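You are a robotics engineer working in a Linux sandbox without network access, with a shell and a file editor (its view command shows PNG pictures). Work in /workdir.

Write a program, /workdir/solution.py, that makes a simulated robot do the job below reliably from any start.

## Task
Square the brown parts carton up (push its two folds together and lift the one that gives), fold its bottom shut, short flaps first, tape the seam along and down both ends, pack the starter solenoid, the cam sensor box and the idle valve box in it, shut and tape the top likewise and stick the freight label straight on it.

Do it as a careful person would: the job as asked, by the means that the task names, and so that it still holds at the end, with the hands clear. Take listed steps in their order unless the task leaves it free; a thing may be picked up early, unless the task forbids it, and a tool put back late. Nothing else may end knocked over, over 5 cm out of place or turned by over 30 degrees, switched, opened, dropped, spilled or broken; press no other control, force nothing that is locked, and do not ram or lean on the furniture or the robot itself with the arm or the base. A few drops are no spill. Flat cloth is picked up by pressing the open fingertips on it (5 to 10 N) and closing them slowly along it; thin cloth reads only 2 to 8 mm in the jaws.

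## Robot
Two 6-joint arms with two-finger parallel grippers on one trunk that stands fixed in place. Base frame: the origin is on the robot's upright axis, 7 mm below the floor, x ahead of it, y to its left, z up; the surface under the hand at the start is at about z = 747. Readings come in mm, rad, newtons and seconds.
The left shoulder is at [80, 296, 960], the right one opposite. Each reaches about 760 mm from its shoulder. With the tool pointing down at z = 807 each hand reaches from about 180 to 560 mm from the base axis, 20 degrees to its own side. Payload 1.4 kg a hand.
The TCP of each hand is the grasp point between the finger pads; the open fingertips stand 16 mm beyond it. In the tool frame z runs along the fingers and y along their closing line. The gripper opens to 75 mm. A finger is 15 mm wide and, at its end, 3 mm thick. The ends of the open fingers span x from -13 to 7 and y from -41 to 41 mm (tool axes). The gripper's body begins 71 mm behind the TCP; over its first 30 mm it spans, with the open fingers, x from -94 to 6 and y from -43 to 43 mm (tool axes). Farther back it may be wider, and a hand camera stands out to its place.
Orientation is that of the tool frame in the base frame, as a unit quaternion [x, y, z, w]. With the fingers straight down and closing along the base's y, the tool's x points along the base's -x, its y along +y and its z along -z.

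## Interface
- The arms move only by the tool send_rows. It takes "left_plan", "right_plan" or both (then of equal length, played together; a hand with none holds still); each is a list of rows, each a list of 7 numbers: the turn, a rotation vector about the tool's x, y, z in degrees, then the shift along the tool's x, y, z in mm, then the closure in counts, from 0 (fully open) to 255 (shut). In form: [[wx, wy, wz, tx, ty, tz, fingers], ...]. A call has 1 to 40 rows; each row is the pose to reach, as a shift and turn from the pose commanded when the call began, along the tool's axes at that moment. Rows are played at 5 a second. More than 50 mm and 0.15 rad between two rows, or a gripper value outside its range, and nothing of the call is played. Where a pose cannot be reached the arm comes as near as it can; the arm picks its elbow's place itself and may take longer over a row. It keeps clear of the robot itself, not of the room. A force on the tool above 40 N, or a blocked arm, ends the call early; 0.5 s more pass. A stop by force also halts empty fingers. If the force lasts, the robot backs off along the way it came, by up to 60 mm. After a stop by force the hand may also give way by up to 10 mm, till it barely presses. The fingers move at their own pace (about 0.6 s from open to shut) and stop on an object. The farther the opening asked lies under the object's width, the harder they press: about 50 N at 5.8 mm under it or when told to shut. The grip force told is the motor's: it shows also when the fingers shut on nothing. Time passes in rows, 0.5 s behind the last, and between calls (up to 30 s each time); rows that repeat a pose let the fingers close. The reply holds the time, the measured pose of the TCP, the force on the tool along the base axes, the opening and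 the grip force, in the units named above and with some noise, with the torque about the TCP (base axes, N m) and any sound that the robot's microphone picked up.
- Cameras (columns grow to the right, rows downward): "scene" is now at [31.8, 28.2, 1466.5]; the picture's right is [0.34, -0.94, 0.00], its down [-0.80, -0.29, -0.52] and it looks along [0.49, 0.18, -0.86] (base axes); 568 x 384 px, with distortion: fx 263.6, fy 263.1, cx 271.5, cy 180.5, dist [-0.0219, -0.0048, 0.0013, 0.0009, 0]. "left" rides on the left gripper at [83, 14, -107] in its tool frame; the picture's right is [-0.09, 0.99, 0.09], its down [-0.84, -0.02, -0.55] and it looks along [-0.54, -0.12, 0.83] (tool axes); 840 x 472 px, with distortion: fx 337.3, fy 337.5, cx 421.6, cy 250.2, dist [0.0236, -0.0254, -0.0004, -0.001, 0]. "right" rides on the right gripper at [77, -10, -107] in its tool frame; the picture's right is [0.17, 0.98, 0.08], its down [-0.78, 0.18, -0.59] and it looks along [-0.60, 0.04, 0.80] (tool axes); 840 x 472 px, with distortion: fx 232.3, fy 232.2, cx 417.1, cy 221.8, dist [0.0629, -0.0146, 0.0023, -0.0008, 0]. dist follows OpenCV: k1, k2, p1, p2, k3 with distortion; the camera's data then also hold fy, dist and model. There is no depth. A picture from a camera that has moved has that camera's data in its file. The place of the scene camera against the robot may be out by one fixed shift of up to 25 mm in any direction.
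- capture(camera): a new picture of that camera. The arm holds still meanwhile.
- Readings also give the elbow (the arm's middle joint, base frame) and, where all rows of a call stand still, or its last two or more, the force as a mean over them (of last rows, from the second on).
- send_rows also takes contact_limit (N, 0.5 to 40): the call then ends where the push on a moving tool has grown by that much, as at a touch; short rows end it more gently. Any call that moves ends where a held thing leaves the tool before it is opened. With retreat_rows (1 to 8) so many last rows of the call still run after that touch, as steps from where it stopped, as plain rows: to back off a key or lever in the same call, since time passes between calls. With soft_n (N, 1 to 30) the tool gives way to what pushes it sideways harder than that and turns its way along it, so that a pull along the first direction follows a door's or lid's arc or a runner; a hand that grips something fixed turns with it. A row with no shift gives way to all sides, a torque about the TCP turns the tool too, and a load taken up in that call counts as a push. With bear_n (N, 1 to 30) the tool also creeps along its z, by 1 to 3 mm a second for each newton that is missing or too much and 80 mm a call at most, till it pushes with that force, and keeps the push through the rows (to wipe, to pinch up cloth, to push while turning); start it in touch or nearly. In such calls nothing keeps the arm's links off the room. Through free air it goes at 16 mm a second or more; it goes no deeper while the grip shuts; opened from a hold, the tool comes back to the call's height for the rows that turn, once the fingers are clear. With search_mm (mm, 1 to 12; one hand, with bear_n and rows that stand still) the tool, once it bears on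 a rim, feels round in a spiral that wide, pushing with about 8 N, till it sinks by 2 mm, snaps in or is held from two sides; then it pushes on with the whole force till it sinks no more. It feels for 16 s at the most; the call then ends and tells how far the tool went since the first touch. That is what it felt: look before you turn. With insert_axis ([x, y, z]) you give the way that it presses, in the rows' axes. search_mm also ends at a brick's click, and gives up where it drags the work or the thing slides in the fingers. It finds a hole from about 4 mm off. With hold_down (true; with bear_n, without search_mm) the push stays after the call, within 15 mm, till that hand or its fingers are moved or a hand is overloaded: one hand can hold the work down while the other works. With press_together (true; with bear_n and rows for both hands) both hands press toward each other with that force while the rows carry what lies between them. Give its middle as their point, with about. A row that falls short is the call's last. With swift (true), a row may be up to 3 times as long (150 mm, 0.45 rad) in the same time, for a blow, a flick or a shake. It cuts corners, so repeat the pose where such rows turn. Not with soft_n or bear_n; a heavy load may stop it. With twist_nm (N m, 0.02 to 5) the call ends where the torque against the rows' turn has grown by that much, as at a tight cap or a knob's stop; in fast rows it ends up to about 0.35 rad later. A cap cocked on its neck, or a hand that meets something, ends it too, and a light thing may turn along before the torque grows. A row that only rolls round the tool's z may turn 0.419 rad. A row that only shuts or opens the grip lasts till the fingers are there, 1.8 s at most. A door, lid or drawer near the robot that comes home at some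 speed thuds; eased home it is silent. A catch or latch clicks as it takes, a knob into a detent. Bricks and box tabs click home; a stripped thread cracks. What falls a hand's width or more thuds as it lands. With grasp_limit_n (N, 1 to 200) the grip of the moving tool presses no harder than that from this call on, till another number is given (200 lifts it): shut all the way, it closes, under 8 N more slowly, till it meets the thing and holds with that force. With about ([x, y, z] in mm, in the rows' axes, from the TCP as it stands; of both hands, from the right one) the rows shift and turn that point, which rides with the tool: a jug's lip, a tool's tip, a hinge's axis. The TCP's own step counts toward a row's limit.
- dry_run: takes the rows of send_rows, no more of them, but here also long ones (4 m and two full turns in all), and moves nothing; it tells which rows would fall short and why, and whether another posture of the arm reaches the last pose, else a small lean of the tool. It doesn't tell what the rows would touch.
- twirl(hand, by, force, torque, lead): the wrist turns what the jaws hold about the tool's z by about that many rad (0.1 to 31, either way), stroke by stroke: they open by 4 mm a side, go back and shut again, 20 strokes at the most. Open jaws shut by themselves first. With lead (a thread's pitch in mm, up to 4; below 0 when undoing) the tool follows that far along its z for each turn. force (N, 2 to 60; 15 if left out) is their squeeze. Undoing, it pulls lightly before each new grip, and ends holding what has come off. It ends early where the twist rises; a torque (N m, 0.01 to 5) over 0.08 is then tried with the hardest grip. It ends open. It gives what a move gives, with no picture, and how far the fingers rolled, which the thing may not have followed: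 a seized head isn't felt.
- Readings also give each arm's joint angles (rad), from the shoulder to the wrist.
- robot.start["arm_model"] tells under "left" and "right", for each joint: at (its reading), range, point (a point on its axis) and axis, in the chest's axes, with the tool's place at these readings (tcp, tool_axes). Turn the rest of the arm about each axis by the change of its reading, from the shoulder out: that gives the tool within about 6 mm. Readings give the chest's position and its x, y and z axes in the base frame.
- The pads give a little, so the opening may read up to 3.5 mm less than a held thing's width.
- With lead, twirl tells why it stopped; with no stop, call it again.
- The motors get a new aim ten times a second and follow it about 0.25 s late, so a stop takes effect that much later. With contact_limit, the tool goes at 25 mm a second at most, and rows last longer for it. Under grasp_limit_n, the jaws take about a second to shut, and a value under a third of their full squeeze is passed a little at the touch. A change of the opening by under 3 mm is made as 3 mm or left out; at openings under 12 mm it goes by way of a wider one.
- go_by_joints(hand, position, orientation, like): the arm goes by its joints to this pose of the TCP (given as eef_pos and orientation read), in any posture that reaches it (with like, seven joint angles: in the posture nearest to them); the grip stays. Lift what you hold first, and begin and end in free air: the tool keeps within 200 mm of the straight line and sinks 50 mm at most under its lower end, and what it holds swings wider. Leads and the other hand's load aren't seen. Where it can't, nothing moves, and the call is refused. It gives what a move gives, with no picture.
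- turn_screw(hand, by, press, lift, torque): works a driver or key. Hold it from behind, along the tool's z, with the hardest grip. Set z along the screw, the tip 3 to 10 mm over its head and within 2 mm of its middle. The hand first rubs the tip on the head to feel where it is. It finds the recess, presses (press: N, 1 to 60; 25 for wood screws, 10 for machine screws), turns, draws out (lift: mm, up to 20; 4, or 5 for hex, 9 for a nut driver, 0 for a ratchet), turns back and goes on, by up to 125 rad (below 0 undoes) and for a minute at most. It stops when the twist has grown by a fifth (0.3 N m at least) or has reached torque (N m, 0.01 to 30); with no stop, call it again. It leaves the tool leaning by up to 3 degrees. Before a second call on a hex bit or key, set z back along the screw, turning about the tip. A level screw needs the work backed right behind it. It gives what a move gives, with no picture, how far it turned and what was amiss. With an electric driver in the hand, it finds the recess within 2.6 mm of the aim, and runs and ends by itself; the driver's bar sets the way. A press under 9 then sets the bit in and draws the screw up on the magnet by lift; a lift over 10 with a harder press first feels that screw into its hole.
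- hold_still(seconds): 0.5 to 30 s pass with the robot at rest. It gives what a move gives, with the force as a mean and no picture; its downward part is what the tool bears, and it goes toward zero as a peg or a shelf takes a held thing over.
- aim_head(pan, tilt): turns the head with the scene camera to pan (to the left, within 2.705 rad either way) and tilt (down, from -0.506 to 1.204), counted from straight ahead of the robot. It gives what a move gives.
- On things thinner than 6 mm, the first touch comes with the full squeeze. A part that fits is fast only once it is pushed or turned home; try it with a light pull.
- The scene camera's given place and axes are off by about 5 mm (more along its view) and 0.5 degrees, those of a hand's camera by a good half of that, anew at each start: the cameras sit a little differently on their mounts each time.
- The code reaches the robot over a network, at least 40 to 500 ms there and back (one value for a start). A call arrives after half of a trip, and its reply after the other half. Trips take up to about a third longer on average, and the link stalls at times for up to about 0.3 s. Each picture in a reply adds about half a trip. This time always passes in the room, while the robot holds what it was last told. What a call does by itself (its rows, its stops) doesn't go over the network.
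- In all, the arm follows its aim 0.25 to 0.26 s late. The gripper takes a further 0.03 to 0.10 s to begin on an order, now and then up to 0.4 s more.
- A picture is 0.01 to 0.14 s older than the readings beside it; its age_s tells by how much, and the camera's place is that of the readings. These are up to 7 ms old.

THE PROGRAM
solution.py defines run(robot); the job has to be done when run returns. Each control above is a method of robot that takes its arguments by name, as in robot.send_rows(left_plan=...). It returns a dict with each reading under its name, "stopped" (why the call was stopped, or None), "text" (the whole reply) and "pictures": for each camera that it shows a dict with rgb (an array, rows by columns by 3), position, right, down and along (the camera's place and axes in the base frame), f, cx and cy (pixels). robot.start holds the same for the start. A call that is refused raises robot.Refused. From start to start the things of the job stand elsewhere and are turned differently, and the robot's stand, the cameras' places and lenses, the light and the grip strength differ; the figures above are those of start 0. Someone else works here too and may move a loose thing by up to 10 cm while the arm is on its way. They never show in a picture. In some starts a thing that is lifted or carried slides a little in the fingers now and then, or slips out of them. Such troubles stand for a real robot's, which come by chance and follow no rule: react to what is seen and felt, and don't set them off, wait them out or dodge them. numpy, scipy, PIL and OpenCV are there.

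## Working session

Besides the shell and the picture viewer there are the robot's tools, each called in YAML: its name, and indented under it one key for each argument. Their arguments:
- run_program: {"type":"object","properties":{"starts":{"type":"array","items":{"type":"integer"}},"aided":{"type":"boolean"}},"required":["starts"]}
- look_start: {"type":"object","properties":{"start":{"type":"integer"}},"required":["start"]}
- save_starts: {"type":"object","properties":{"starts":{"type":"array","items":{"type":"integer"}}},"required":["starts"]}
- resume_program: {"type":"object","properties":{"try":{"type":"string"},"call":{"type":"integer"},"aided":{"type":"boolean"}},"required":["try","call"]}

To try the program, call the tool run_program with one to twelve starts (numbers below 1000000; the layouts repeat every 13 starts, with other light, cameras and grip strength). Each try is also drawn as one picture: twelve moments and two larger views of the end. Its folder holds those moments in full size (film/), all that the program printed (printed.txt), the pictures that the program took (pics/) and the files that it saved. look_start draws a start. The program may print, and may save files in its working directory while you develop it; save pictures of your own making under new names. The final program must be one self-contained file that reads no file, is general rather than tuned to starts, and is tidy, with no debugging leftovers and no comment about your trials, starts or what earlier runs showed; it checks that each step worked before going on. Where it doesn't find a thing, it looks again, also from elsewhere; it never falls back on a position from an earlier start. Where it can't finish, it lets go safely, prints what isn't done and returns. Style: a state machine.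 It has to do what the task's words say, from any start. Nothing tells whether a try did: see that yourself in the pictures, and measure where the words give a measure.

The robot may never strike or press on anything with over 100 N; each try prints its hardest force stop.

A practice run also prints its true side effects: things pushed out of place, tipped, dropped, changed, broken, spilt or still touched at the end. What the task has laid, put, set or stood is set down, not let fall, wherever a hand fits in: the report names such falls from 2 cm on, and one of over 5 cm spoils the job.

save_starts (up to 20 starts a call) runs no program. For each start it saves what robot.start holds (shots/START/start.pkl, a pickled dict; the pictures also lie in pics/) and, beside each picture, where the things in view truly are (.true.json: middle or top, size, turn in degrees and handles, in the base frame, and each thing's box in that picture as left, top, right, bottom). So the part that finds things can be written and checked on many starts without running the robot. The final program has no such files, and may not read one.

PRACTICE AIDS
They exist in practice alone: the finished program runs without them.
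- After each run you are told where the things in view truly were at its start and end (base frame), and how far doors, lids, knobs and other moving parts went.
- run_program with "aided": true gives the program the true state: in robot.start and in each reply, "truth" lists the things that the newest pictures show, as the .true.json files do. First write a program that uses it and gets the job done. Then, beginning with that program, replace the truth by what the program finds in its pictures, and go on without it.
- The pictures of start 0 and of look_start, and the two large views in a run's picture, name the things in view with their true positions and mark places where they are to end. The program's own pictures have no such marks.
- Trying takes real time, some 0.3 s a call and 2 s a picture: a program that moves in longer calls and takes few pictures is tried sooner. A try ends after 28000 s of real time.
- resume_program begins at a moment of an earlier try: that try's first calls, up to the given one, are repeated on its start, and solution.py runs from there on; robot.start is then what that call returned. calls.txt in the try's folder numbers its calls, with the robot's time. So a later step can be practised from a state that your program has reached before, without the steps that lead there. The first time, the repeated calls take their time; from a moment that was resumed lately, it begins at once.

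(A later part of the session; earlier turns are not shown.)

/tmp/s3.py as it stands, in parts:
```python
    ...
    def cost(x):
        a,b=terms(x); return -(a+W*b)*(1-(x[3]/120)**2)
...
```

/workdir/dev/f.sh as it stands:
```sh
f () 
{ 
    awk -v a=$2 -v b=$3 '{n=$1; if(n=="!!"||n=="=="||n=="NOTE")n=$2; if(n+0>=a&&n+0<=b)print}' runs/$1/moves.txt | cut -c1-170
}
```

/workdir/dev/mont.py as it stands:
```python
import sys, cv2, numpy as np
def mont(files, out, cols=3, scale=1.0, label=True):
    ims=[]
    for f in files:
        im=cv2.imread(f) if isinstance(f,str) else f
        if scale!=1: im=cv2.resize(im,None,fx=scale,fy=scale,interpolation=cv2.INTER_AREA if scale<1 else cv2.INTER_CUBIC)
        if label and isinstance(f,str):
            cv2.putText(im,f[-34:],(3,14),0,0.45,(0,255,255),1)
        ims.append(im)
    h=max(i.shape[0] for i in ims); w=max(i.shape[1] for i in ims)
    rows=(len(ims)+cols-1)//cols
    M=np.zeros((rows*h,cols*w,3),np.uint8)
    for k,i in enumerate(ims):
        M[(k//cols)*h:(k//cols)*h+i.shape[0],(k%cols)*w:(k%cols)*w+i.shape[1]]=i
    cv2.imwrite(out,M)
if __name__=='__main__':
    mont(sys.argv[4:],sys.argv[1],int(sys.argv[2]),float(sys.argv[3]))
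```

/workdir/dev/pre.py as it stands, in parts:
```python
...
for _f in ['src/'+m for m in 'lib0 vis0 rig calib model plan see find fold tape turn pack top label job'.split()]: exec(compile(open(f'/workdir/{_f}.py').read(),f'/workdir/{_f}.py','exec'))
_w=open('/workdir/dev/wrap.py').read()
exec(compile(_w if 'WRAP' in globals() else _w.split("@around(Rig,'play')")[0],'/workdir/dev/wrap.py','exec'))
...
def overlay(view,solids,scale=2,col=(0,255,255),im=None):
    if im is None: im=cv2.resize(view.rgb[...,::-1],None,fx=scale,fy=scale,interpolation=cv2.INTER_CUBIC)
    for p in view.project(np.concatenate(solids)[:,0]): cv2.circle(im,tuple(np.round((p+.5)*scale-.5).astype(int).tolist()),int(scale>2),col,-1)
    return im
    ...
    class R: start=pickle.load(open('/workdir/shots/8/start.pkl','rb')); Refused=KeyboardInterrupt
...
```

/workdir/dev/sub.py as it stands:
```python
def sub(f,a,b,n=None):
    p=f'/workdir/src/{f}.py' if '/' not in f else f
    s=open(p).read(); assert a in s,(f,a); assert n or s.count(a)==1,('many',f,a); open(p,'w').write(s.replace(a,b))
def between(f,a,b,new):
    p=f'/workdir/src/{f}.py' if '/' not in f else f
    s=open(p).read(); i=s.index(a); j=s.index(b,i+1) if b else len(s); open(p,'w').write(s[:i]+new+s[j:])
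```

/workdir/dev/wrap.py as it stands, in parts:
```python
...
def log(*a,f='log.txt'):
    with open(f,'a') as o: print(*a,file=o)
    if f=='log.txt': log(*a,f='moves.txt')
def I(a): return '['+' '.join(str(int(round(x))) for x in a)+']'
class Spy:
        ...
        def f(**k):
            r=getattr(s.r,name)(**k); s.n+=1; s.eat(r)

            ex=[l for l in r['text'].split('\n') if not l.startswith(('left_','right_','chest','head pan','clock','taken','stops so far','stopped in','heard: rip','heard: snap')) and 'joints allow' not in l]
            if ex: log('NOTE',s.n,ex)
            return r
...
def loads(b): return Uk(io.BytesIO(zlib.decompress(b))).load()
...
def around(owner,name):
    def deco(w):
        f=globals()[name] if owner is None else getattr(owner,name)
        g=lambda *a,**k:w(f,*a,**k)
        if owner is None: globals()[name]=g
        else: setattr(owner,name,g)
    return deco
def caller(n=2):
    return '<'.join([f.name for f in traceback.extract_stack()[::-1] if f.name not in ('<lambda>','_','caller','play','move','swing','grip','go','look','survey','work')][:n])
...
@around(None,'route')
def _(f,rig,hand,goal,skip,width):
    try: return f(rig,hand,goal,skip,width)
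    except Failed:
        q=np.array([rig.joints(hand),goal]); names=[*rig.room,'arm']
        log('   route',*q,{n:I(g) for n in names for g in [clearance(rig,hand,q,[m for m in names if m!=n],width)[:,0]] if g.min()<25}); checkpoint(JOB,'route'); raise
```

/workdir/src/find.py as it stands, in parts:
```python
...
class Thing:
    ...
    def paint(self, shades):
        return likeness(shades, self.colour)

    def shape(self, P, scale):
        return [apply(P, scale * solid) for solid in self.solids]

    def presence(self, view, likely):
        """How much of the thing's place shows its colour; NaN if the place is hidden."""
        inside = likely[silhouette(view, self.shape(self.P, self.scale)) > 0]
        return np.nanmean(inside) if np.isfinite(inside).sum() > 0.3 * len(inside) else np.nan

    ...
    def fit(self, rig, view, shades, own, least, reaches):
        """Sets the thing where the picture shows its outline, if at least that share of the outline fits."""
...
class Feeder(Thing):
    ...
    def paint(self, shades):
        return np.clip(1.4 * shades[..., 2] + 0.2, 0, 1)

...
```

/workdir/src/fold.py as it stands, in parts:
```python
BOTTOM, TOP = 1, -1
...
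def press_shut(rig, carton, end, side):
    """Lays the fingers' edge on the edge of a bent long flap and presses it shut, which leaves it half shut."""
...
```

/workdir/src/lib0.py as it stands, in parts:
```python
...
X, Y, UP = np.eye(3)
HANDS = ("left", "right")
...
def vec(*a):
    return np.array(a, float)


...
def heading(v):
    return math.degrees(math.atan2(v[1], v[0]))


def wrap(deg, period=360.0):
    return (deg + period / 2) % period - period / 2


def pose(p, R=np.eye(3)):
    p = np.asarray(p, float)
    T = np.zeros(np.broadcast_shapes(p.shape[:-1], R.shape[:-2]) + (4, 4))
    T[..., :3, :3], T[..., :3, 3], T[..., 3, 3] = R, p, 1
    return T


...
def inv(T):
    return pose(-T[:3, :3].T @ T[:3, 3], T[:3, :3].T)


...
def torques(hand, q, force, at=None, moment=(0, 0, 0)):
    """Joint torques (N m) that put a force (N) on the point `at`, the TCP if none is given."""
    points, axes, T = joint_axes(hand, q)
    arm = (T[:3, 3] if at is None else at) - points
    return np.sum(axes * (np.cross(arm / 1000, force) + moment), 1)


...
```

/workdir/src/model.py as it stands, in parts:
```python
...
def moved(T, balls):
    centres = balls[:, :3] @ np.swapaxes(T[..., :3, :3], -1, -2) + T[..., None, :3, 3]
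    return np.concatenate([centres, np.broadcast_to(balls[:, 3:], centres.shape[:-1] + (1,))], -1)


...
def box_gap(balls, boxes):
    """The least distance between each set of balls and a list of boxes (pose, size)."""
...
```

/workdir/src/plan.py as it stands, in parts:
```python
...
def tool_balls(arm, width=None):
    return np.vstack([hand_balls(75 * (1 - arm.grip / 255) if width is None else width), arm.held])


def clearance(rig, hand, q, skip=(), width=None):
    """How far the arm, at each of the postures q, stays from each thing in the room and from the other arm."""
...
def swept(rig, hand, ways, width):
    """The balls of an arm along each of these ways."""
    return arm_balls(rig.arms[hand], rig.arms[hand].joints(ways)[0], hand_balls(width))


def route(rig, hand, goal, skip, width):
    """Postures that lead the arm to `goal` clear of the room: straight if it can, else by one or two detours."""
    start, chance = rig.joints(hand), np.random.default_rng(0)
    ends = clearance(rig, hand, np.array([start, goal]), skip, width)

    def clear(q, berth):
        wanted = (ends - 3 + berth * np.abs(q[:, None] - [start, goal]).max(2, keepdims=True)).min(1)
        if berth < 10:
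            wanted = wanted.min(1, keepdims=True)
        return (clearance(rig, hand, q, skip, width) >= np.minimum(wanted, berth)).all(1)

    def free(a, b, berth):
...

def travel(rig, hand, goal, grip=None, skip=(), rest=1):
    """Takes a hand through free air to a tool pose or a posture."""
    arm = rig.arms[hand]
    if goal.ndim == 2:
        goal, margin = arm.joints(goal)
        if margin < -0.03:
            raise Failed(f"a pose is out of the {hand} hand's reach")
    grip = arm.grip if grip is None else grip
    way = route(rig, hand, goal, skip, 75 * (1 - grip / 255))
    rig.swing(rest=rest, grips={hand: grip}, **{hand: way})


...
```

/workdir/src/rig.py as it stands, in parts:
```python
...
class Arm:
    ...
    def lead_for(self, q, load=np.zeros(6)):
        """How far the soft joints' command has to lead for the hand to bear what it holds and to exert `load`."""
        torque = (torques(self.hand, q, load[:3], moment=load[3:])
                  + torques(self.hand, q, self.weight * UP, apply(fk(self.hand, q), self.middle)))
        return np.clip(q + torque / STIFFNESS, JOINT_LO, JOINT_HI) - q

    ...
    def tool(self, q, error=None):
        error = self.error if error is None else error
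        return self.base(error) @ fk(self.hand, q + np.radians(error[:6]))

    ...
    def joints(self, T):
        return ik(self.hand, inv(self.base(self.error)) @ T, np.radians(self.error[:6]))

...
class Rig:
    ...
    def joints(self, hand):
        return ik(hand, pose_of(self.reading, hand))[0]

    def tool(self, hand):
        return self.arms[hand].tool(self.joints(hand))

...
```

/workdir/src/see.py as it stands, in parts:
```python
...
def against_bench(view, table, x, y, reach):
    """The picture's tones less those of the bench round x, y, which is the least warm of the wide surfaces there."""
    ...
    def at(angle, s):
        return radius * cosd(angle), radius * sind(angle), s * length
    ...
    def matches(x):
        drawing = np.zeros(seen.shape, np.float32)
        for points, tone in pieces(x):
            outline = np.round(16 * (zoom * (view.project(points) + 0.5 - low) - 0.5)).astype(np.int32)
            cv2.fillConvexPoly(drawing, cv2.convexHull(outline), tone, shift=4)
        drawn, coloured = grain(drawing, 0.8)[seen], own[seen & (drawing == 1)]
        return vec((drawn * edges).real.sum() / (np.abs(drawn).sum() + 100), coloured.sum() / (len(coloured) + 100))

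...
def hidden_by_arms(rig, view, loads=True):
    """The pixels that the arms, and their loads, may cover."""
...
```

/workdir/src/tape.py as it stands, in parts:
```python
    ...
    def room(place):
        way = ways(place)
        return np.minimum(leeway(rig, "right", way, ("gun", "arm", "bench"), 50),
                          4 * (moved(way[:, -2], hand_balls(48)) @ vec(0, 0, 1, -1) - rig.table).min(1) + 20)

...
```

```bash
cd /workdir && cat > /tmp/e.py <<'E'
exec(open('/workdir/dev/sub.py').read())
sub('plan','def route(rig, hand, goal, skip, width):\n    """Postures that lead the arm to `goal` clear','def route(rig, hand, start, goal, skip, width):\n    """Postures that lead the arm to `goal` clear')
sub('plan',"    start, chance = rig.joints(hand), np.random.default_rng(0)\n","    chance = np.random.default_rng(0)\n")
sub('plan','def travel(','''def standoff(rig, hand, q, skip, width):
    """The postures from q to one, a little higher or farther back, from which a swing does not catch on the carton."""
    arm = rig.arms[hand]
    poses = np.array([pose(lift * UP) @ arm.tool(q) @ pose(-back * UP) for back in (0, 20) for lift in (0, 12, 24)])
    postures, margin = arm.joints(poses)
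    gaps = clearance(rig, hand, postures, skip, width)
    usable = (margin >= min(margin[0], 0.05)) & (gaps > np.minimum(gaps[0], 20) - 2).all(1) & (np.abs(postures - q).max(1) < 0.3)
    clear = box_gap(moved(poses, tool_balls(arm, width)), [] if "carton" in skip else rig.room.get("carton", []))
    best = np.argmax(np.where(usable, np.minimum(clear, 22), -1e3))
    return [q] + [postures[best]] * (2 if best else 0)


def travel(''')
sub('plan',"""    way = route(rig, hand, goal, skip, 75 * (1 - grip / 255))
""","""    width = 75 * (1 - grip / 255)
    leaving, arriving = (standoff(rig, hand, q, skip, width) for q in (rig.joints(hand), goal))
    way = leaving[1:] + route(rig, hand, leaving[-1], arriving[-1], skip, width) + arriving[-2::-1]
""")
sub('/workdir/dev/wrap.py',"def _(f,rig,hand,goal,skip,width):\n    try: return f(rig,hand,goal,skip,width)","def _(f,rig,hand,start,goal,skip,width):\n    try: return f(rig,hand,start,goal,skip,width)")
open('/workdir/dev/wrap.py','a').write('''@around(None,'standoff')
def _(f,rig,hand,q,skip,width):
    r=f(rig,hand,q,skip,width); a=rig.arms[hand]
    g=[box_gap(moved(a.tool(x),tool_balls(a,width)),[] if 'carton' in skip else rig.room.get('carton',[])) for x in (r[0],r[-1])]
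    if g[0]<22: log('   standoff',caller(5).replace('<genexpr><','').replace('travel<',''),I(g),f='standoff.txt')
    return r
''')
E
python3 /tmp/e.py; python3 -c "print([1][-2::-1],[1,2,2][-2::-1])"; (python3 dev/dry.py 12 > /tmp/d1.txt 2>&1 &  python3 dev/dry.py 1 > /tmp/d2.txt 2>&1; wait; cat /tmp/d1.txt /tmp/d2.txt); sed 's/   standoff //' /tmp/dry12/standoff.txt | tr '\n' ';'
```

```text
[] [2, 1]
The carton is packed, taped and labelled.
12 done 334 960.0 s
## near feeder left -9 send_rows<f<lay_label<stick_label<step
g, view, others))
                                                  ~~~~~~~^^^^^^^^^^^^^^^^^^^
  File "/workdir/src/find.py", line 307, in covered
    return silhouette(view, [apply(T, CORNERS * np.add(size, 6)) for name in names for T, size in rig.room.get(name, ())]) > 0
           ~~~~~~~~~~^^^^^^^^^^^^^^^^^^^^^^^^^^^^^^^^^^^^^^^^^^^^^^^^^^^^^^^^^^^^^^^^^^^^^^^^^^^^^^^^^^^^^^^^^^^^^^^^^^^^^
  File "/workdir/src/see.py", line 39, in silhouette
    mask = np.zeros((scale * view.h, scale * view.w), np.uint8)
                             ^^^^^^
AttributeError: 'int' object has no attribute 'h'

1 pack 179 507.8 s
## near cam sensor box left -2 send_rows<f<draw_out<restage<pack
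park<square_up<square [-4 2];_reach<pinch<carry [13 13];park<_relook<stand [13 29];_reach<pinch<bend [22 31];park<_relook<bend_short [14 24];_reach<pinch<steady [22 31];park<_relook<fold_bottom_short [22 31];_reach<pinch<bend [22 31];park<_relook<bend_short [13 23];_reach<pinch<steady [19 27];park<_relook<fold_bottom_short [19 27];_reach<pinch<carry [17 24];park<_relook<settle [17 24];_reach<pinch<bend [21 22];park<_relook<fold_long [13 31];_reach<pinch<bend [22 25];park<_relook<fold_long [16 35];roll_over<turn_over<step [19 39];_reach<roll_over<turn_over [19 39];park<_relook<turn_over [19 39];park<_relook<turn_over [19 37];park<_relook<bend_short [17 27];_reach<pinch<bend [22 31];park<_relook<bend_short [14 24];_reach<pinch<latch [21 22];latch<fold_top_short<step [7 31];park<latch<fold_top_short [7 31];park<_relook<fold_top_short [15 34];_reach<pinch<tow [17 24];park<_relook<settle [17 24];_reach<pinch<bend [21 22];park<_relook<fold_long [12 31];rub_label<stick_label<step [20 32];park<_relook<stick_label [20 32];
```

```bash
cd /workdir && sed -n '/^def fit_drawing/,/^def [a-eg-z]/p' src/see.py && cat > /tmp/t.py <<'E'
exec(open('/workdir/dev/pre.py').read())
ims=[]
for n in (255,276):
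    job,rig,v=at(120,130,n); p=job.parts[0]; P0=p.P; s0=p.scale
    shades = against_bench(v, rig.table, *p.P[:2, 3], 170)
    own = np.where(hidden_by_arms(rig, v), np.nan, p.paint(shades)).astype(np.float32)
    m=p.match; R=[]
    p.match=lambda *a:R.append(m(*a)) or R[-1]
    im=overlay(v,p.shape(P0,s0),1)
    f=p.fit(rig,v,shades,own,0.0,(16,9,5,2.5)); print(n,R,p.presence(v,own),p.plainness)
    im=overlay(v,p.shape(p.P,p.scale),1,(0,0,255),im)
    ims.append(np.hstack([im[60:400,200:640],cv2.cvtColor((np.nan_to_num(own,nan=.3)*255).astype(np.uint8),cv2.COLOR_GRAY2BGR)[60:400,200:640]]))
cv2.imwrite('/tmp/a.png',np.vstack(ims))
E
python3 /tmp/t.py
```

```text
def fit_drawing(view, shades, own, bounds, pieces, starts, steps):
    """Fits pieces(x), convex solids with their tones from back to front, to a picture's edges within the bounds.

    Pieces of tone 1 are to lie on the map `own`, whose NaN pixels are hidden. Also gives how well the edges match."""
    px = view.project(bounds)
    px = np.clip(px[px[:, 0] > -9e3], 0, [view.w, view.h]).astype(int)
    if len(px) < 2 or np.ptp(px, axis=0).min() < 8:
        return starts[0], 0.0
    low, high = px.min(0), px.max(0)
    zoom = 0.8 * np.linalg.norm(bounds.mean(0) - view.T[:3, 3]) / view.K[0, 0]
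    shades, own = (cv2.resize(image[low[1]:high[1], low[0]:high[0]], None, fx=zoom, fy=zoom, interpolation=cv2.INTER_CUBIC)
                   for image in (shades, own))
    seen = np.isfinite(own)
    edges = grain(shades, 0.25)[seen].conj()

    def matches(x):
        drawing = np.zeros(seen.shape, np.float32)
        for points, tone in pieces(x):
            outline = np.round(16 * (zoom * (view.project(points) + 0.5 - low) - 0.5)).astype(np.int32)
            cv2.fillConvexPoly(drawing, cv2.convexHull(outline), tone, shift=4)
        drawn, coloured = grain(drawing, 0.8)[seen], own[seen & (drawing == 1)]
        return vec((drawn * edges).real.sum() / (np.abs(drawn).sum() + 100), coloured.sum() / (len(coloured) + 100))

    simplex = np.vstack([np.zeros(len(steps)), np.diag(steps)]) - 0.2 * np.array(steps)
    best = min((minimize(lambda x: -matches(x) @ (1, 0.35), x, method="Nelder-Mead",
                         options={"initial_simplex": x + simplex, "maxfev": 90}) for x in starts), key=lambda fit: fit.fun)
    return best.x, matches(best.x)[0]


def patch(x, y, z, length, width, step=14.0):
255 [(array([  2.8,  18.6, 191.5,   0. ]), np.float64(0.45798668861389163))] 0.6363587 0.8323041
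276 [(array([  6.3,  15.6, 368.1,  -0.1]), np.float64(0.6239469528198243))] 0.6023557 0.8435091
```

View /tmp/a.png

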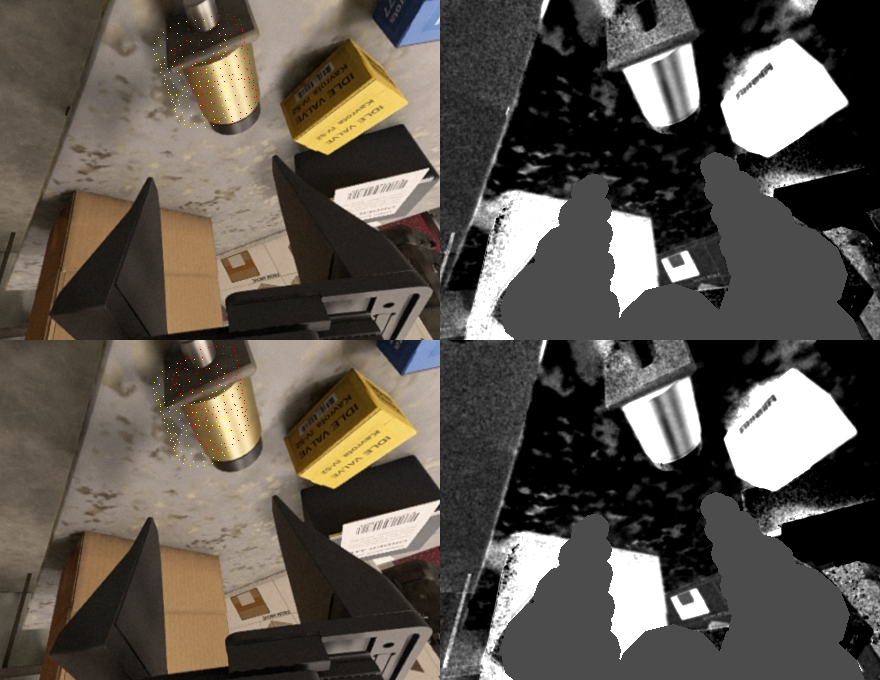

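```bash
cd /workdir && grep -n "fit_drawing" src/*.py | cut -c1-150; grep "confirm" runs/120_start130/log.txt | tail -7; cat > dev/sol.py <<'E'
exec(open('/workdir/dev/pre.py').read())
import re
out=[];t=time.time()
for r in map(int,sys.argv[1:]):
  for D in sorted(glob.glob(f'runs/{r:03d}_start*')):
    s=int(D.split('start')[1]); L=open(D+'/log.txt').read()
    for m in re.finditer(r'^(\d+)  confirm starter solenoid \[(.*?)\] \[(.*?)\] (\S+) \S+ T\[(.*?)\]',L,re.M):
        job,rig,v=at(r,s,int(m[1])); p=job.parts[0]; T=vec(*map(float,m[5].split())); old=vec(*map(float,m[3].split())); P0=p.P
        shades = against_bench(v, rig.table, *p.P[:2, 3], 170)
        own = np.where(hidden_by_arms(rig, v), np.nan, p.paint(shades)).astype(np.float32)
        f=p.match; R=[]; p.match=lambda *a:R.append(f(*a)) or R[-1]
        p.fit(rig,v,shades,own,0.0,(16,9,5,2.5))
        out.append(f"{s}: {R[0][1]:.2f} y{wrap(heading(p.P[:3,0])-T[3]):.0f}({wrap(old[2]-T[3]):.0f}) s{p.scale:.2f} m{np.linalg.norm((p.P-P0)[:2,3]):.0f} o{np.linalg.norm(p.P[:2,3]-old[:2]):.0f}")
print(' | '.join(out),round((time.time()-t)/len(out),1))
E
cat > /tmp/e.py <<'E'
exec(open('/workdir/dev/sub.py').read())
between('see','    simplex = np.vstack','    return best.x, matches','''    def cost(x):
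        return -matches(x) @ (1, 0.35)

    def refined(x):
        simplex = x + np.vstack([np.zeros(len(steps)), np.diag(steps)]) - 0.2 * np.array(steps)
        return minimize(cost, x, method="Nelder-Mead", options={"initial_simplex": simplex, "maxfev": 90})

    shifts = np.zeros((9, len(steps)))
    shifts[:, :2] = 1.8 * steps[0] * (np.indices((3, 3)).reshape(2, -1).T - 1)
    fits = sorted((refined(min(x + shifts, key=cost)) for x in starts), key=lambda fit: fit.fun)
    best = min(fits[:1] + [refined(fit.x) for fit in fits[:3]], key=lambda fit: fit.fun)
''')
E
python3 /tmp/e.py; (python3 dev/sol.py 120 103 > /tmp/d1.txt 2>&1 & python3 dev/sol.py 108 105 > /tmp/d2.txt 2>&1; wait; cat /tmp/d1.txt /tmp/d2.txt)
```

```text
src/find.py:140:        x, edges = fit_drawing(view, shades, own, apply(self.P, CORNERS * (130, 130, 50)), drawn, starts, (7, 7, 14, 0.02))
src/see.py:118:def fit_drawing(view, shades, own, bounds, pieces, starts, steps):
276  confirm starter solenoid [323 250 -49] [329 265 -41] 0.92 0 T[343 258 771 -37 0]
288  confirm cam sensor box [435 389 -138] [436 389 -140] 0.92 0.93 T[445 380 765 40 0]
300  confirm idle valve box [438 294 90] [439 294 93] 0.93 0.88 T[448 286 770 -88 0]
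310  confirm idle valve box [400 210 -90] [401 208 -90] 0.93 0.98 T[411 199 770 89 0]
431  confirm gun [436 -572 32] [437 -573 32] 1.0 0.83 T[443 -575 776 32 0]
473  confirm feeder [550 247 -35] [550 247 -35] 1.0 1.0 T[559 237 822 -125 0]
495  confirm gun [437 -573 32] [439 -572 32] 1.0 0.71 T[444 -576 776 32 0]
122: 0.68 y-3(-6) s0.97 m3 o4 | 123: 0.92 y-1(0) s1.01 m1 o1 | 124: 0.74 y-1(-1) s0.98 m16 o0 | 125: 0.89 y1(1) s0.97 m3 o1 | 125: 0.86 y-0(0) s1.00 m3 o0 | 126: 0.80 y2(2) s0.95 m0 o0 | 127: 0.86 y-0(0) s0.97 m2 o1 | 128: 0.70 y-1(-1) s1.05 m5 o1 | 129: 0.77 y0(0) s0.98 m14 o0 | 130: 0.83 y0(-10) s1.02 m19 o19 | 130: 0.83 y-0(-10) s1.02 m19 o18 | 130: 0.83 y1(-12) s1.07 m19 o19 | 130: 0.84 y0(-4) s1.04 m20 o6 | 131: 0.86 y0(1) s1.00 m1 o0 | 132: 0.69 y1(1) s1.02 m0 o1 | 133: 0.78 y1(1) s1.01 m1 o0 | 89: 0.59 y-1(0) s1.02 m3 o1 | 90: 0.72 y1(1) s0.97 m17 o0 | 91: 0.84 y-0(-3) s1.05 m17 o4 | 92: 0.93 y1(1) s1.02 m1 o1 | 93: 0.71 y-0(-1) s1.01 m2 o1 | 94: 0.76 y1(1) s1.00 m1 o1 | 95: 0.81 y1(0) s0.97 m3 o1 | 96: 0.82 y-2(-1) s0.99 m2 o1 | 97: 0.88 y-1(0) s1.01 m0 o1 | 98: 0.71 y2(1) s0.99 m13 o1 | 99: 0.83 y1(2) s0.98 m2 o1 0.9
110: 0.92 y0(0) s1.01 m0 o0 | 111: 0.70 y-0(0) s0.99 m13 o0 | 112: 0.83 y0(0) s0.98 m2 o1 | 113: 0.86 y3(3) s0.96 m1 o0 | 115: 0.77 y-1(-1) s1.07 m4 o0 | 117: 0.74 y-1(-10) s1.02 m18 o18 | 118: 0.83 y1(1) s0.99 m1 o1 | 119: 0.71 y0(0) s1.02 m0 o0 | 120: 0.75 y1(1) s1.00 m1 o0 | 121: 0.91 y0(-1) s1.04 m3 o1 | 100: 0.85 y2(2) s0.95 m1 o1 | 101: 0.82 y-0(0) s0.95 m2 o0 | 102: 0.64 y-3(-1) s1.05 m4 o1 | 104: 0.78 y-1(0) s1.06 m17 o4 | 105: 0.89 y1(0) s1.01 m1 o1 | 106: 0.76 y1(0) s1.02 m3 o1 | 107: 0.73 y1(0) s1.01 m2 o0 | 108: 0.80 y2(2) s1.03 m1 o0 | 88: 0.91 y1(2) s0.96 m1 o1 | 89: 0.65 y-2(-1) s1.08 m2 o3 0.9
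```

```bash
cd /workdir && . dev/f.sh; f 120_start133 391 404; grep -h "press_shut<fold_long" runs/120_*/moves.txt runs/108_*/moves.txt | awk '$5+0<900 && $5+0>800' | sed 's/.*fold_long //' | awk '{print $1,$3,$6,$12}' | tr '\n' ';'
```

```text
391  seen 0 [479 -135 -39] d [-1 0 0] 90 [86 38 86 47] [75 75] |  |[532 -70 799] y-40 t90
391 press_shut -1 3
  392 travel<reach_for_carton l[483 -128 951] d[1 2 2] r[0 0 0] F[0 0 1] o0.0
  394 press_shut<fold_long l[463 -150 870] d[-5 -3 4] r[1 0 0] F[-2 0 14] o0.0
  395 press_shut<fold_long l[475 -138 948] d[-1 -1 -5] r[0 1 0] F[0 -1 0] o0.0
  396 travel<park l[331 432 1005] d[2 0 -1] r[0 0 0] F[1 1 0] o0.0
397  seen 0 [479 -135 -39] d [0 0 0] 90 [86 38 86 47] [100] |  |[532 -70 799] y-40 t90
397 press_shut -1 1
  398 travel<reach_for_carton r[469 -151 955] d[-1 -1 -1] r[0 -1 0] F[1 0 1] o0.0
  400 press_shut<fold_long r[486 -129 863] d[-4 -4 -1] r[-2 1 0] F[-3 0 13] o0.0
  401 press_shut<fold_long r[478 -140 955] d[-1 0 -5] r[0 0 0] F[0 0 -1] o0.0
  402 travel<park r[167 -590 1001] d[3 -1 -1] r[0 0 0] F[0 1 1] o0.0
403  seen 0 [480 -135 -39] d [0 0 0] 90 [86 46 86 47] [100] |  |[532 -70 799] y-40 t90
== 403 tape_top 0 1028 s cpu 88
403 tape -1
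  404 travel<lift_gun r[414 -602 840] d[0 1 0] r[0 0 0] F[-1 0 0] o54.6
l[512 853] -1] 10];r[554 852] 0] 10];l[494 866] 3] 15];r[554 864] 1] 12];l[488 871] 6] 14];r[515 867] 3] 11];l[447 852] 4] 14];r[465 849] 2] 19];r[492 867] 3] 17];l[454 867] 2] 14];l[472 864] 3] 14];r[515 861] 0] 14];r[493 860] 3] 11];l[525 861] 3] 12];l[465 867] 3] 12];r[510 866] 4] 16];r[493 869] 6] 13];l[452 865] 0] 12];l[476 858] 3] 14];r[533 856] 2] 16];l[439 871] 5] 15];r[464 867] 2] 13];l[448 868] 3] 15];r[498 881] 0] 4];l[463 870] 4] 14];r[486 863] -1] 13];l[456 863] 0] 13];r[531 863] 2] 15];l[490 867] 4] 13];r[497 866] 3] 17];l[455 846] -2] 9];r[521 850] 3] 16];l[422 864] -2] 13];r[497 868] 5] 15];r[512 860] 3] 11];l[488 857] -2] 13];r[491 869] 3] 11];l[425 864] -4] 9];l[475 858] 3] 12];r[539 858] 4] 13];l[412 866] 2] 14];r[468 867] 4] 15];l[449 867] 3] 13];r[489 862] 0] 15];l[516 865] 3] 14];r[561 864] 3] 12];
```

```bash
cd /workdir && sed -n '/^SHOULDER_Z\|^JOINT_LO\|^JOINT_HI/p;/^def links/,$p' src/lib0.py && cat > /tmp/t.py <<'E'
exec(open('/workdir/dev/pre.py').read())
class Stop(Exception): pass
def test(D,n,side):
    job=loads(open(f'runs/{D}/ck_{n:03d}.pkl','rb').read())['job']; rig=job.rig; c=job.carton
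    globals()['reach_for_carton']=lambda *a:None
    def mv(**k):
        h=[x for x in k if x in HANDS][0]
        for T,l in k[h]:
            q,m=rig.arms[h].joints(T); J=np.array([torques(h,q,e[:3],moment=e[3:]) for e in np.eye(6)])
            print(h,I(T[:3,3]),q.round(2).tolist(),(q+rig.arms[h].lead_for(q,l)).round(2)[3:].tolist(),round(m,2),'amp',I(np.abs(np.linalg.inv(J.T))[:3]@vec(1,1,1,.2,.2,.2)), {n:round(box_gap(swept(rig,h,T,0),b).item()) for n,b in rig.room.items() if n in('gun','robot','bench')})
        raise Stop
    rig.move=mv
    try: press_shut(rig,c,TOP,side)
    except Stop: pass
test('120_start133',381,1); test('120_start133',397,1)
E
python3 /tmp/t.py
```

```text
JOINT_LO = np.array([-2.58309, -1.53589, 0.03491, -1.53589, 0.03491, -2.05949])
JOINT_HI = np.array([3.01942, 2.05949, 3.05433, 1.53589, 3.10669, 2.05949])
SHOULDER_Z, UPPER, FORE, FORE_BEND = 960.0, 264.0, math.hypot(245, 60), math.atan2(60, 245)
def links(hand, q):
    """Shoulder, elbow, the two wrist points, the wrist's axis and the tool's pose, for one posture or many."""
    s, q = SIDE[hand], np.moveaxis(np.degrees(q), -1, 0)
    R = rot(UP, -s * q[0])
    shoulder = vec(60, 300 * s, SHOULDER_Z) + R @ vec(20, 0, 0)
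    elbow = shoulder + R @ rot(Y, q[1]) @ vec(0, 0, UPPER)
    pitch = elbow + R @ rot(Y, q[1] + q[2] - 90) @ vec(245, 0, 60)
    R = R @ rot(Y, q[1] + q[2] + q[3] - 180)
    wrist, axis = pitch + R @ vec(0, 0, -WRIST), R @ X
    R = R @ rot(X, s * (q[4] - 90)) @ rot(UP, s * q[5]) * vec(-1, 1, -1)
    return shoulder, elbow, pitch, wrist, axis, pose(wrist + R @ vec(TOOL_X, 0, TOOL_Z), R)


def fk(hand, q):
    return links(hand, q)[-1]


def ik(hand, T, offsets=0.0):
    """Joint readings for one tool pose or many, and how far (rad) they stay inside their ranges."""
    s, R = SIDE[hand], T[..., :3, :3]
    w = T[..., :3, 3] - R @ vec(TOOL_X, 0, TOOL_Z) - vec(60, 300 * s, SHOULDER_Z)
    azimuth = np.arctan2(w[..., 1], w[..., 0])
    R = rot(UP, -np.degrees(azimuth)) @ R
    pitch = np.arctan2(-R[..., 0, 2], -R[..., 2, 2])
    side = np.arcsin(np.clip(R[..., 1, 2], -1, 1))
    R = rot(X, -np.degrees(side)) @ rot(Y, -np.degrees(pitch)) @ R
    roll = np.arctan2(-R[..., 0, 1], R[..., 1, 1])
    r = np.hypot(w[..., 0], w[..., 1]) - 20 + WRIST * np.sin(pitch)
    h = w[..., 2] + WRIST * np.cos(pitch)
    d = np.hypot(r, h)
    bend = np.arccos(np.clip((d * d - UPPER ** 2 - FORE ** 2) / (2 * UPPER * FORE), -1, 1))
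    q2 = np.arctan2(r, h) - np.arctan2(FORE * np.sin(bend), UPPER + FORE * np.cos(bend))
    q3 = bend + FORE_BEND
    q = np.stack([-s * azimuth, q2, q3, pitch + np.pi - q2 - q3, np.pi / 2 + s * side, s * roll], -1) - offsets
    return q, np.minimum(np.minimum(q - JOINT_LO, JOINT_HI - q).min(-1), (UPPER + FORE - 4 - d) / 100)


def pose_of(reading, hand):
    return pose(reading[hand + "_eef_pos"], Rot.from_quat(reading[hand + "_orientation"]).as_matrix())


def joint_axes(hand, q):
    """A point on each joint's axis, the axes, and the tool's pose."""
    s = SIDE[hand]
    shoulder, elbow, pitch, wrist, swing, T = links(hand, q)
    across = vec(math.sin(s * q[0]), math.cos(q[0]), 0)
    points = np.array([vec(60, 300 * s, SHOULDER_Z), shoulder, elbow, pitch, wrist, wrist])
    return points, np.array([-s * UP, across, across, across, s * swing, -s * T[:3, 2]]), T


def torques(hand, q, force, at=None, moment=(0, 0, 0)):
    """Joint torques (N m) that put a force (N) on the point `at`, the TCP if none is given."""
    points, axes, T = joint_axes(hand, q)
    arm = (T[:3, 3] if at is None else at) - points
    return np.sum(axes * (np.cross(arm / 1000, force) + moment), 1)


def small_pose(x):
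    """A pose from a shift (mm) and a rotation vector (degrees)."""
    return pose(x[:3], cv2.Rodrigues(np.radians(x[3:6]))[0])
right [463 -159 934] [0.04, 0.22, 2.12, 0.21, 1.03, 1.69] [0.22, 1.03, 1.69] 0.37 amp [8 5 5] {'bench': 165, 'robot': 140, 'gun': 228}
right [474 -146 922] [0.08, 0.28, 2.09, 0.15, 1.05, 1.73] [0.19, 1.08, 1.72] 0.33 amp [8 4 5] {'bench': 152, 'robot': 137, 'gun': 233}
right [483 -135 905] [0.11, 0.34, 2.08, 0.08, 1.06, 1.75] [0.15, 1.12, 1.74] 0.31 amp [9 4 5] {'bench': 136, 'robot': 135, 'gun': 234}
right [489 -128 886] [0.13, 0.41, 2.09, 0.01, 1.07, 1.77] [0.1, 1.14, 1.75] 0.29 amp [9 4 5] {'bench': 117, 'robot': 132, 'gun': 232}
right [491 -125 865] [0.13, 0.47, 2.1, -0.07, 1.07, 1.78] [0.03, 1.15, 1.75] 0.28 amp [8 4 4] {'bench': 95, 'robot': 128, 'gun': 229}
right [470 -150 927] [0.07, 0.25, 2.1, 0.17, 1.04, 1.71] [0.19, 1.05, 1.71] 0.35 amp [8 4 5] {'bench': 157, 'robot': 138, 'gun': 232}
right [478 -140 914] [0.1, 0.31, 2.09, 0.12, 1.05, 1.74] [0.16, 1.09, 1.73] 0.32 amp [8 4 5] {'bench': 145, 'robot': 136, 'gun': 234}
right [485 -132 899] [0.12, 0.36, 2.09, 0.06, 1.06, 1.76] [0.13, 1.12, 1.74] 0.3 amp [9 4 5] {'bench': 130, 'robot': 134, 'gun': 234}
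right [489 -127 882] [0.13, 0.42, 2.09, -0.0, 1.07, 1.77] [0.09, 1.14, 1.75] 0.29 amp [9 4 5] {'bench': 113, 'robot': 131, 'gun': 232}
right [490 -126 865] [0.13, 0.47, 2.1, -0.07, 1.07, 1.77] [0.03, 1.15, 1.75] 0.28 amp [8 4 4] {'bench': 95, 'robot': 128, 'gun': 229}
```

```bash
cd /workdir && . dev/f.sh; f 120_start132 283 296; cat src/pack.py
```

```text
  283 fetch<put_in l[508 115 778] d[1 0 -1] r[0 0 0] F[0 0 0] o40.9
  284 fetch<put_in l[506 115 824] d[0 0 -4] r[0 0 0] F[2 -1 -5] o40.9
  285 travel<put_in l[458 -131 983] d[-1 -1 4] r[0 0 0] F[0 -1 -4] o40.9
  286 put_in<pack l[465 -146 795] d[2 -1 5] r[-1 -1 0] F[-1 1 -3] o40.9
  287 let_go<put_in l[463 -144 790] d[0 1 -1] r[1 0 0] F[2 -1 0] o40.9
  288 let_go<put_in l[463 -144 790] d[0 1 -1] r[1 0 0] F[0 0 1] o51.8
  289 put_in<pack l[459 -130 974] d[0 -1 -5] r[0 0 0] F[1 0 0] o51.8
  290 travel<park l[327 427 1008] d[0 1 0] r[0 0 0] F[0 1 0] o51.8
291  seen 0 [434 -98 -19] d [0 0 0] 90 [0 0 0 0] [81] |  |[458 -17 799] y-19 t90
== 291 pack 0 735 s cpu 86
291 restage [2 0 0]
291  place restage [490 120 -81] 19
  292 travel<fetch l[596 21 862] d[0 0 2] r[0 0 0] F[1 0 0] o67.9
293  confirm cam sensor box [596 21 -81] [596 17 -83] 1.03 1.0 T[598 25 766 97 0]
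  294 descend<fetch l[597 18 779] d[1 1 3] r[0 0 0] F[-1 0 0] o67.9
  295 fetch<restage l[596 17 778] d[0 0 3] r[0 0 0] F[0 1 0] o44.6
  296 fetch<restage l[595 16 821] d[0 0 -4] r[0 0 0] F[0 0 -1] o44.6
def pick_room(rig, part, P, G):
    """The room that each grasp leaves at the part's place P, and which way round the part is best taken for it."""
    rooms = [leeway(rig, "left", np.stack([T @ G, pose(85 * UP) @ T @ G], 1), (part.name, "arm", "bench"), part.gape)
             for T in (P, P @ turn(UP, 180))]
    over_bench = box_gap(moved(P @ G, hand_balls(part.gape)), rig.room["bench"])
    return np.minimum(np.max(rooms, 0), 4 * over_bench + 4), P @ turn(UP, 180 * np.argmax(rooms, 0))


def floor_of(rig, carton):
    """Axes on the floor of the upright carton, x along it toward the robot."""
    return pose([*carton.K[:2, 3], rig.table + 2 * CARD], rot(UP, heading(-np.sign(carton.K[0, 0]) * carton.K[:3, 0])))


def packing_rooms(rig, carton, parts):
    yield 50 * rig.margin("left", floor_of(rig, carton) @ pose([-36, -32, 40], rot(Y, 25) @ frame(-UP, -Y))) - 3
    yield on_bench(rig, *carton.K[:2, 3]) - 50
    yield footing(rig, carton.boxes()) + 5
    for part in parts:
        yield box_gap(np.r_[part.P[:3, 3], 0][None], [(carton.K, (LENGTH, WIDTH, 400))]) / 8


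def way_in(rig, carton, part, packed, takes):
    """A grasp that `takes` allows, the tool's poses from the part's seat up out of the carton, and their least room.

    The first two parts lie side by side at the far end, the last one before them. A beam search finds the way."""
    floor, half, chance = floor_of(rig, carton), part.size / 2, np.random.default_rng(0)
    boxes = carton_boxes(carton.K, (None,) * 4, carton.top) + [box for other in packed for box in other.boxes(floor @ other.P)]
    lips = [(T @ pose(FLAP / 2 * UP), (24, size[1], 14)) for T, size in boxes[4:8]]
    arm, hand, load = rig.arms["left"], hand_balls(part.size[1] + 8), part.balls() - [0, 0, 0, 3]

    def room(P, G):
        q, margin = arm.joints(P @ G)
        gap = np.minimum(box_gap(arm_balls(arm, q, hand), boxes), box_gap(moved(P, load), boxes + lips))
        return 6 + np.minimum(np.minimum(3 * gap, 200 * margin - 12), 45)

    low, high = (((-60, 34, 0, -26, 0), (-42, 48, 12, 0, 18)),
                 ((-60, -44, 0, -26, -18), (-42, -24, 26, 4, 4)),
                 ((94 - half[0], -20, -6, 6, -4), (110 - half[0], 20, 14, 32, 16)))[len(packed)]
    u, v, along, tilt, lean = chance.uniform(low, high, (3000, 5)).T
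    G = part.grasp(along, -tilt)
    P = floor @ pose(np.column_stack([u, v, half[2] * cosd(lean) + half[1] * np.abs(sind(lean))]),
                     rot(UP, chance.uniform(-5, 5, len(u))) @ rot(X, lean))
    least = room(P, G)
    keep = np.argsort(-least)[:200]
    ways, G, least = P[keep, None], G[keep], np.minimum(least[keep], takes(G[keep]))
    cost = np.exp(-least / 6)
    for _ in range(14):
        keep = np.repeat(np.argsort(cost)[:25], 40)
        last, step = ways[keep, -1], chance.uniform(-1, 1, (len(keep), 5))
        P = pose(last[:, :3, 3] + step[:, :3] * [7, 5, 0] + 13.5 * UP,
                 rot(X, 4 * step[:, 2]) @ rot(Y, 5 * step[:, 3]) @ rot(UP, 2 * step[:, 4]) @ last[:, :3, :3])
        now, ahead = room(P, G[keep]), room(pose(25 * UP) @ P, G[keep])
        ways, G, least = np.concatenate([ways[keep], P[:, None]], 1), G[keep], np.minimum(least[keep], now)
        cost = cost[keep] + np.exp(-now / 6) + 0.1 * np.exp(-ahead / 12) + 0.003 * (step ** 2).sum(1)
    best = np.argmin(cost)
    return G[best], ways[best] @ G[best], least[best]


def check_held(rig, part):
    if abs(rig.opening("left") + 2 - part.size[1]) > 8:
        raise Failed(f"the {part.name} is not in the hand as it should be")


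def fetch(rig, part, G, held):
    """Takes a last look at a part, grips it with the tool at G and lifts it; it then sits in the hand as `held`."""
    P = pick_room(rig, part, part.P, G[None])[1][0]
    travel(rig, "left", pose(85 * UP) @ P @ G, closure(part.gape), rest=3)
    part.confirm(rig, "left")
    way_round = turn(UP, 180 * (part.P[:3, 0] @ P[:3, 0] < 0))
    if apart(part.P @ way_round, P) > 130:
        raise Failed(f"the {part.name} lies otherwise than it seemed to")
    P, part.lost = part.P @ way_round, True
    descend(rig, "left", P @ G)
    rig.grip(rows=7, options={"grasp_limit_n": part.squeeze}, left=SHUT)
    check_held(rig, part)
    part.hold(rig, "left", way_round @ held)
    try:
        rig.move(speed=60, left=pose(50 * UP) @ P @ G)
    except Slipped:
        rig.grip(rows=7, left=SHUT)
        check_held(rig, part)
        rig.move(speed=60, left=pose(50 * UP) @ P @ G)
        rig.anchor("left")
    check_held(rig, part)


def let_go(rig, hand, gap):
    """Lets what the hand holds bear on what is under it, and opens by that much."""
    rig.arms[hand].take()
    rig.move(speed=60, rest=2, **{hand: pushing(rig.aim(hand), -0.5 * UP)})
    rig.grip(rows=3, options={"grasp_limit_n": 200}, **{hand: closure(rig.opening(hand) + gap)})


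def restaging_grasps(rig, part):
    """The best grasps of a part where it lies, how it then sits in the hand, and the room that each leaves."""
    along, tilt, lean, deeper = np.reshape(np.meshgrid(vec(-24, 0, 24) / part.weight, range(-50, 51, 10), range(-16, 17, 8), (0, 0.6)),
                                           (4, -1))
    G, held = part.grasp(along, tilt, lean, deeper), part.grasp(along, tilt, 0, deeper)
    sure = 24 - np.abs(lean) - 0.06 * part.weight * np.abs(tilt - 20) - 0.2 * np.abs(along) + 8 * deeper
    taken = np.minimum(pick_room(rig, part, part.P, G)[0] + 0.2 * sure - 3, sure)
    keep = np.argsort(-taken)[:50]
    return G[keep], held[keep], taken[keep]


def restage(rig, part, wanted):
    """Sets a part down anew, where the grasp `wanted` can take it. A part that is hemmed in is drawn out first."""
    G, held, taken = restaging_grasps(rig, part)
    plain = part.grasp(np.zeros(5), np.arange(-40, 41, 20))
    if taken[0] < 9 and draw_out(rig, part, lambda P: pick_room(rig, part, P, plain)[0].max()):
        G, held, taken = restaging_grasps(rig, part)

    def at(x, y, yaw):
        return pose([x, y, part.P[2, 3]], rot(UP, yaw))

    def rooms(place):
        yield footing(rig, part.boxes(at(*place)), (part.name,)) - 20
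        yield on_bench(rig, *place[:2]) - 40
        yield pick_room(rig, part, at(*place), wanted[None])[0][0] - 8
        yield np.minimum(taken, pick_room(rig, part, at(*place), held)[0]).max()

    places = places_round(vec(400, 210, heading(part.P[:3, 0])), range(-120, 121, 30), range(-120, 181, 30), range(-90, 90, 30))
    place, room = roomiest(places, rooms, min(18, taken.max()))
    if room <= 0:
        raise Failed(f"the {part.name} is out of reach")
    laid, P = pick_room(rig, part, at(*place), held)
    k = np.argmax(np.minimum(taken, laid))
    way_round = inv(part.P) @ pick_room(rig, part, part.P, G)[1][k]
    fetch(rig, part, G[k], held[k])
    travel(rig, "left", pose(40 * UP) @ P[k] @ held[k], rest=0)
    rig.move(speed=70, left=P[k] @ held[k])
    part.lay(rig, P[k] @ way_round)
    part.lost = False
    let_go(rig, "left", 30)
    rig.move(left=pose(60 * UP) @ P[k] @ held[k])


def put_in(rig, carton, part, G, way):
    """Takes a part down the way to its seat in the carton; from then on its pose counts from the carton's floor."""
    try:
        fetch(rig, part, G, G)
        travel(rig, "left", way[-1])
        rig.move(speed=70, rest=2, left=list(way[-2::-1]))
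        if (rig.tool("left") - way[0])[2, 3] > 14:
            rig.move(speed=90, left=list(way[2:]))
            raise Failed(f"the {part.name} does not go down into the carton")
    except Failed:
        over_carton = (np.abs((inv(carton.K) @ rig.tool("left"))[:2, 3]) < [LENGTH / 2, WIDTH / 2]).all()
        if rig.opening("left") > 15 or not over_carton:
            raise
    P = rig.tool("left") @ inv(G)
    part.P = inv(floor_of(rig, carton)) @ pose([*P[:2, 3], rig.table + 2 * CARD + part.size[2] / 2], rot(UP, heading(P[:3, 0])))
    del rig.things[part.name]
    let_go(rig, "left", 11)
    rig.move(speed=90, left=[*way[1:][way[1:, 2, 3] > rig.aim("left")[2, 3]], way[-1]])
```

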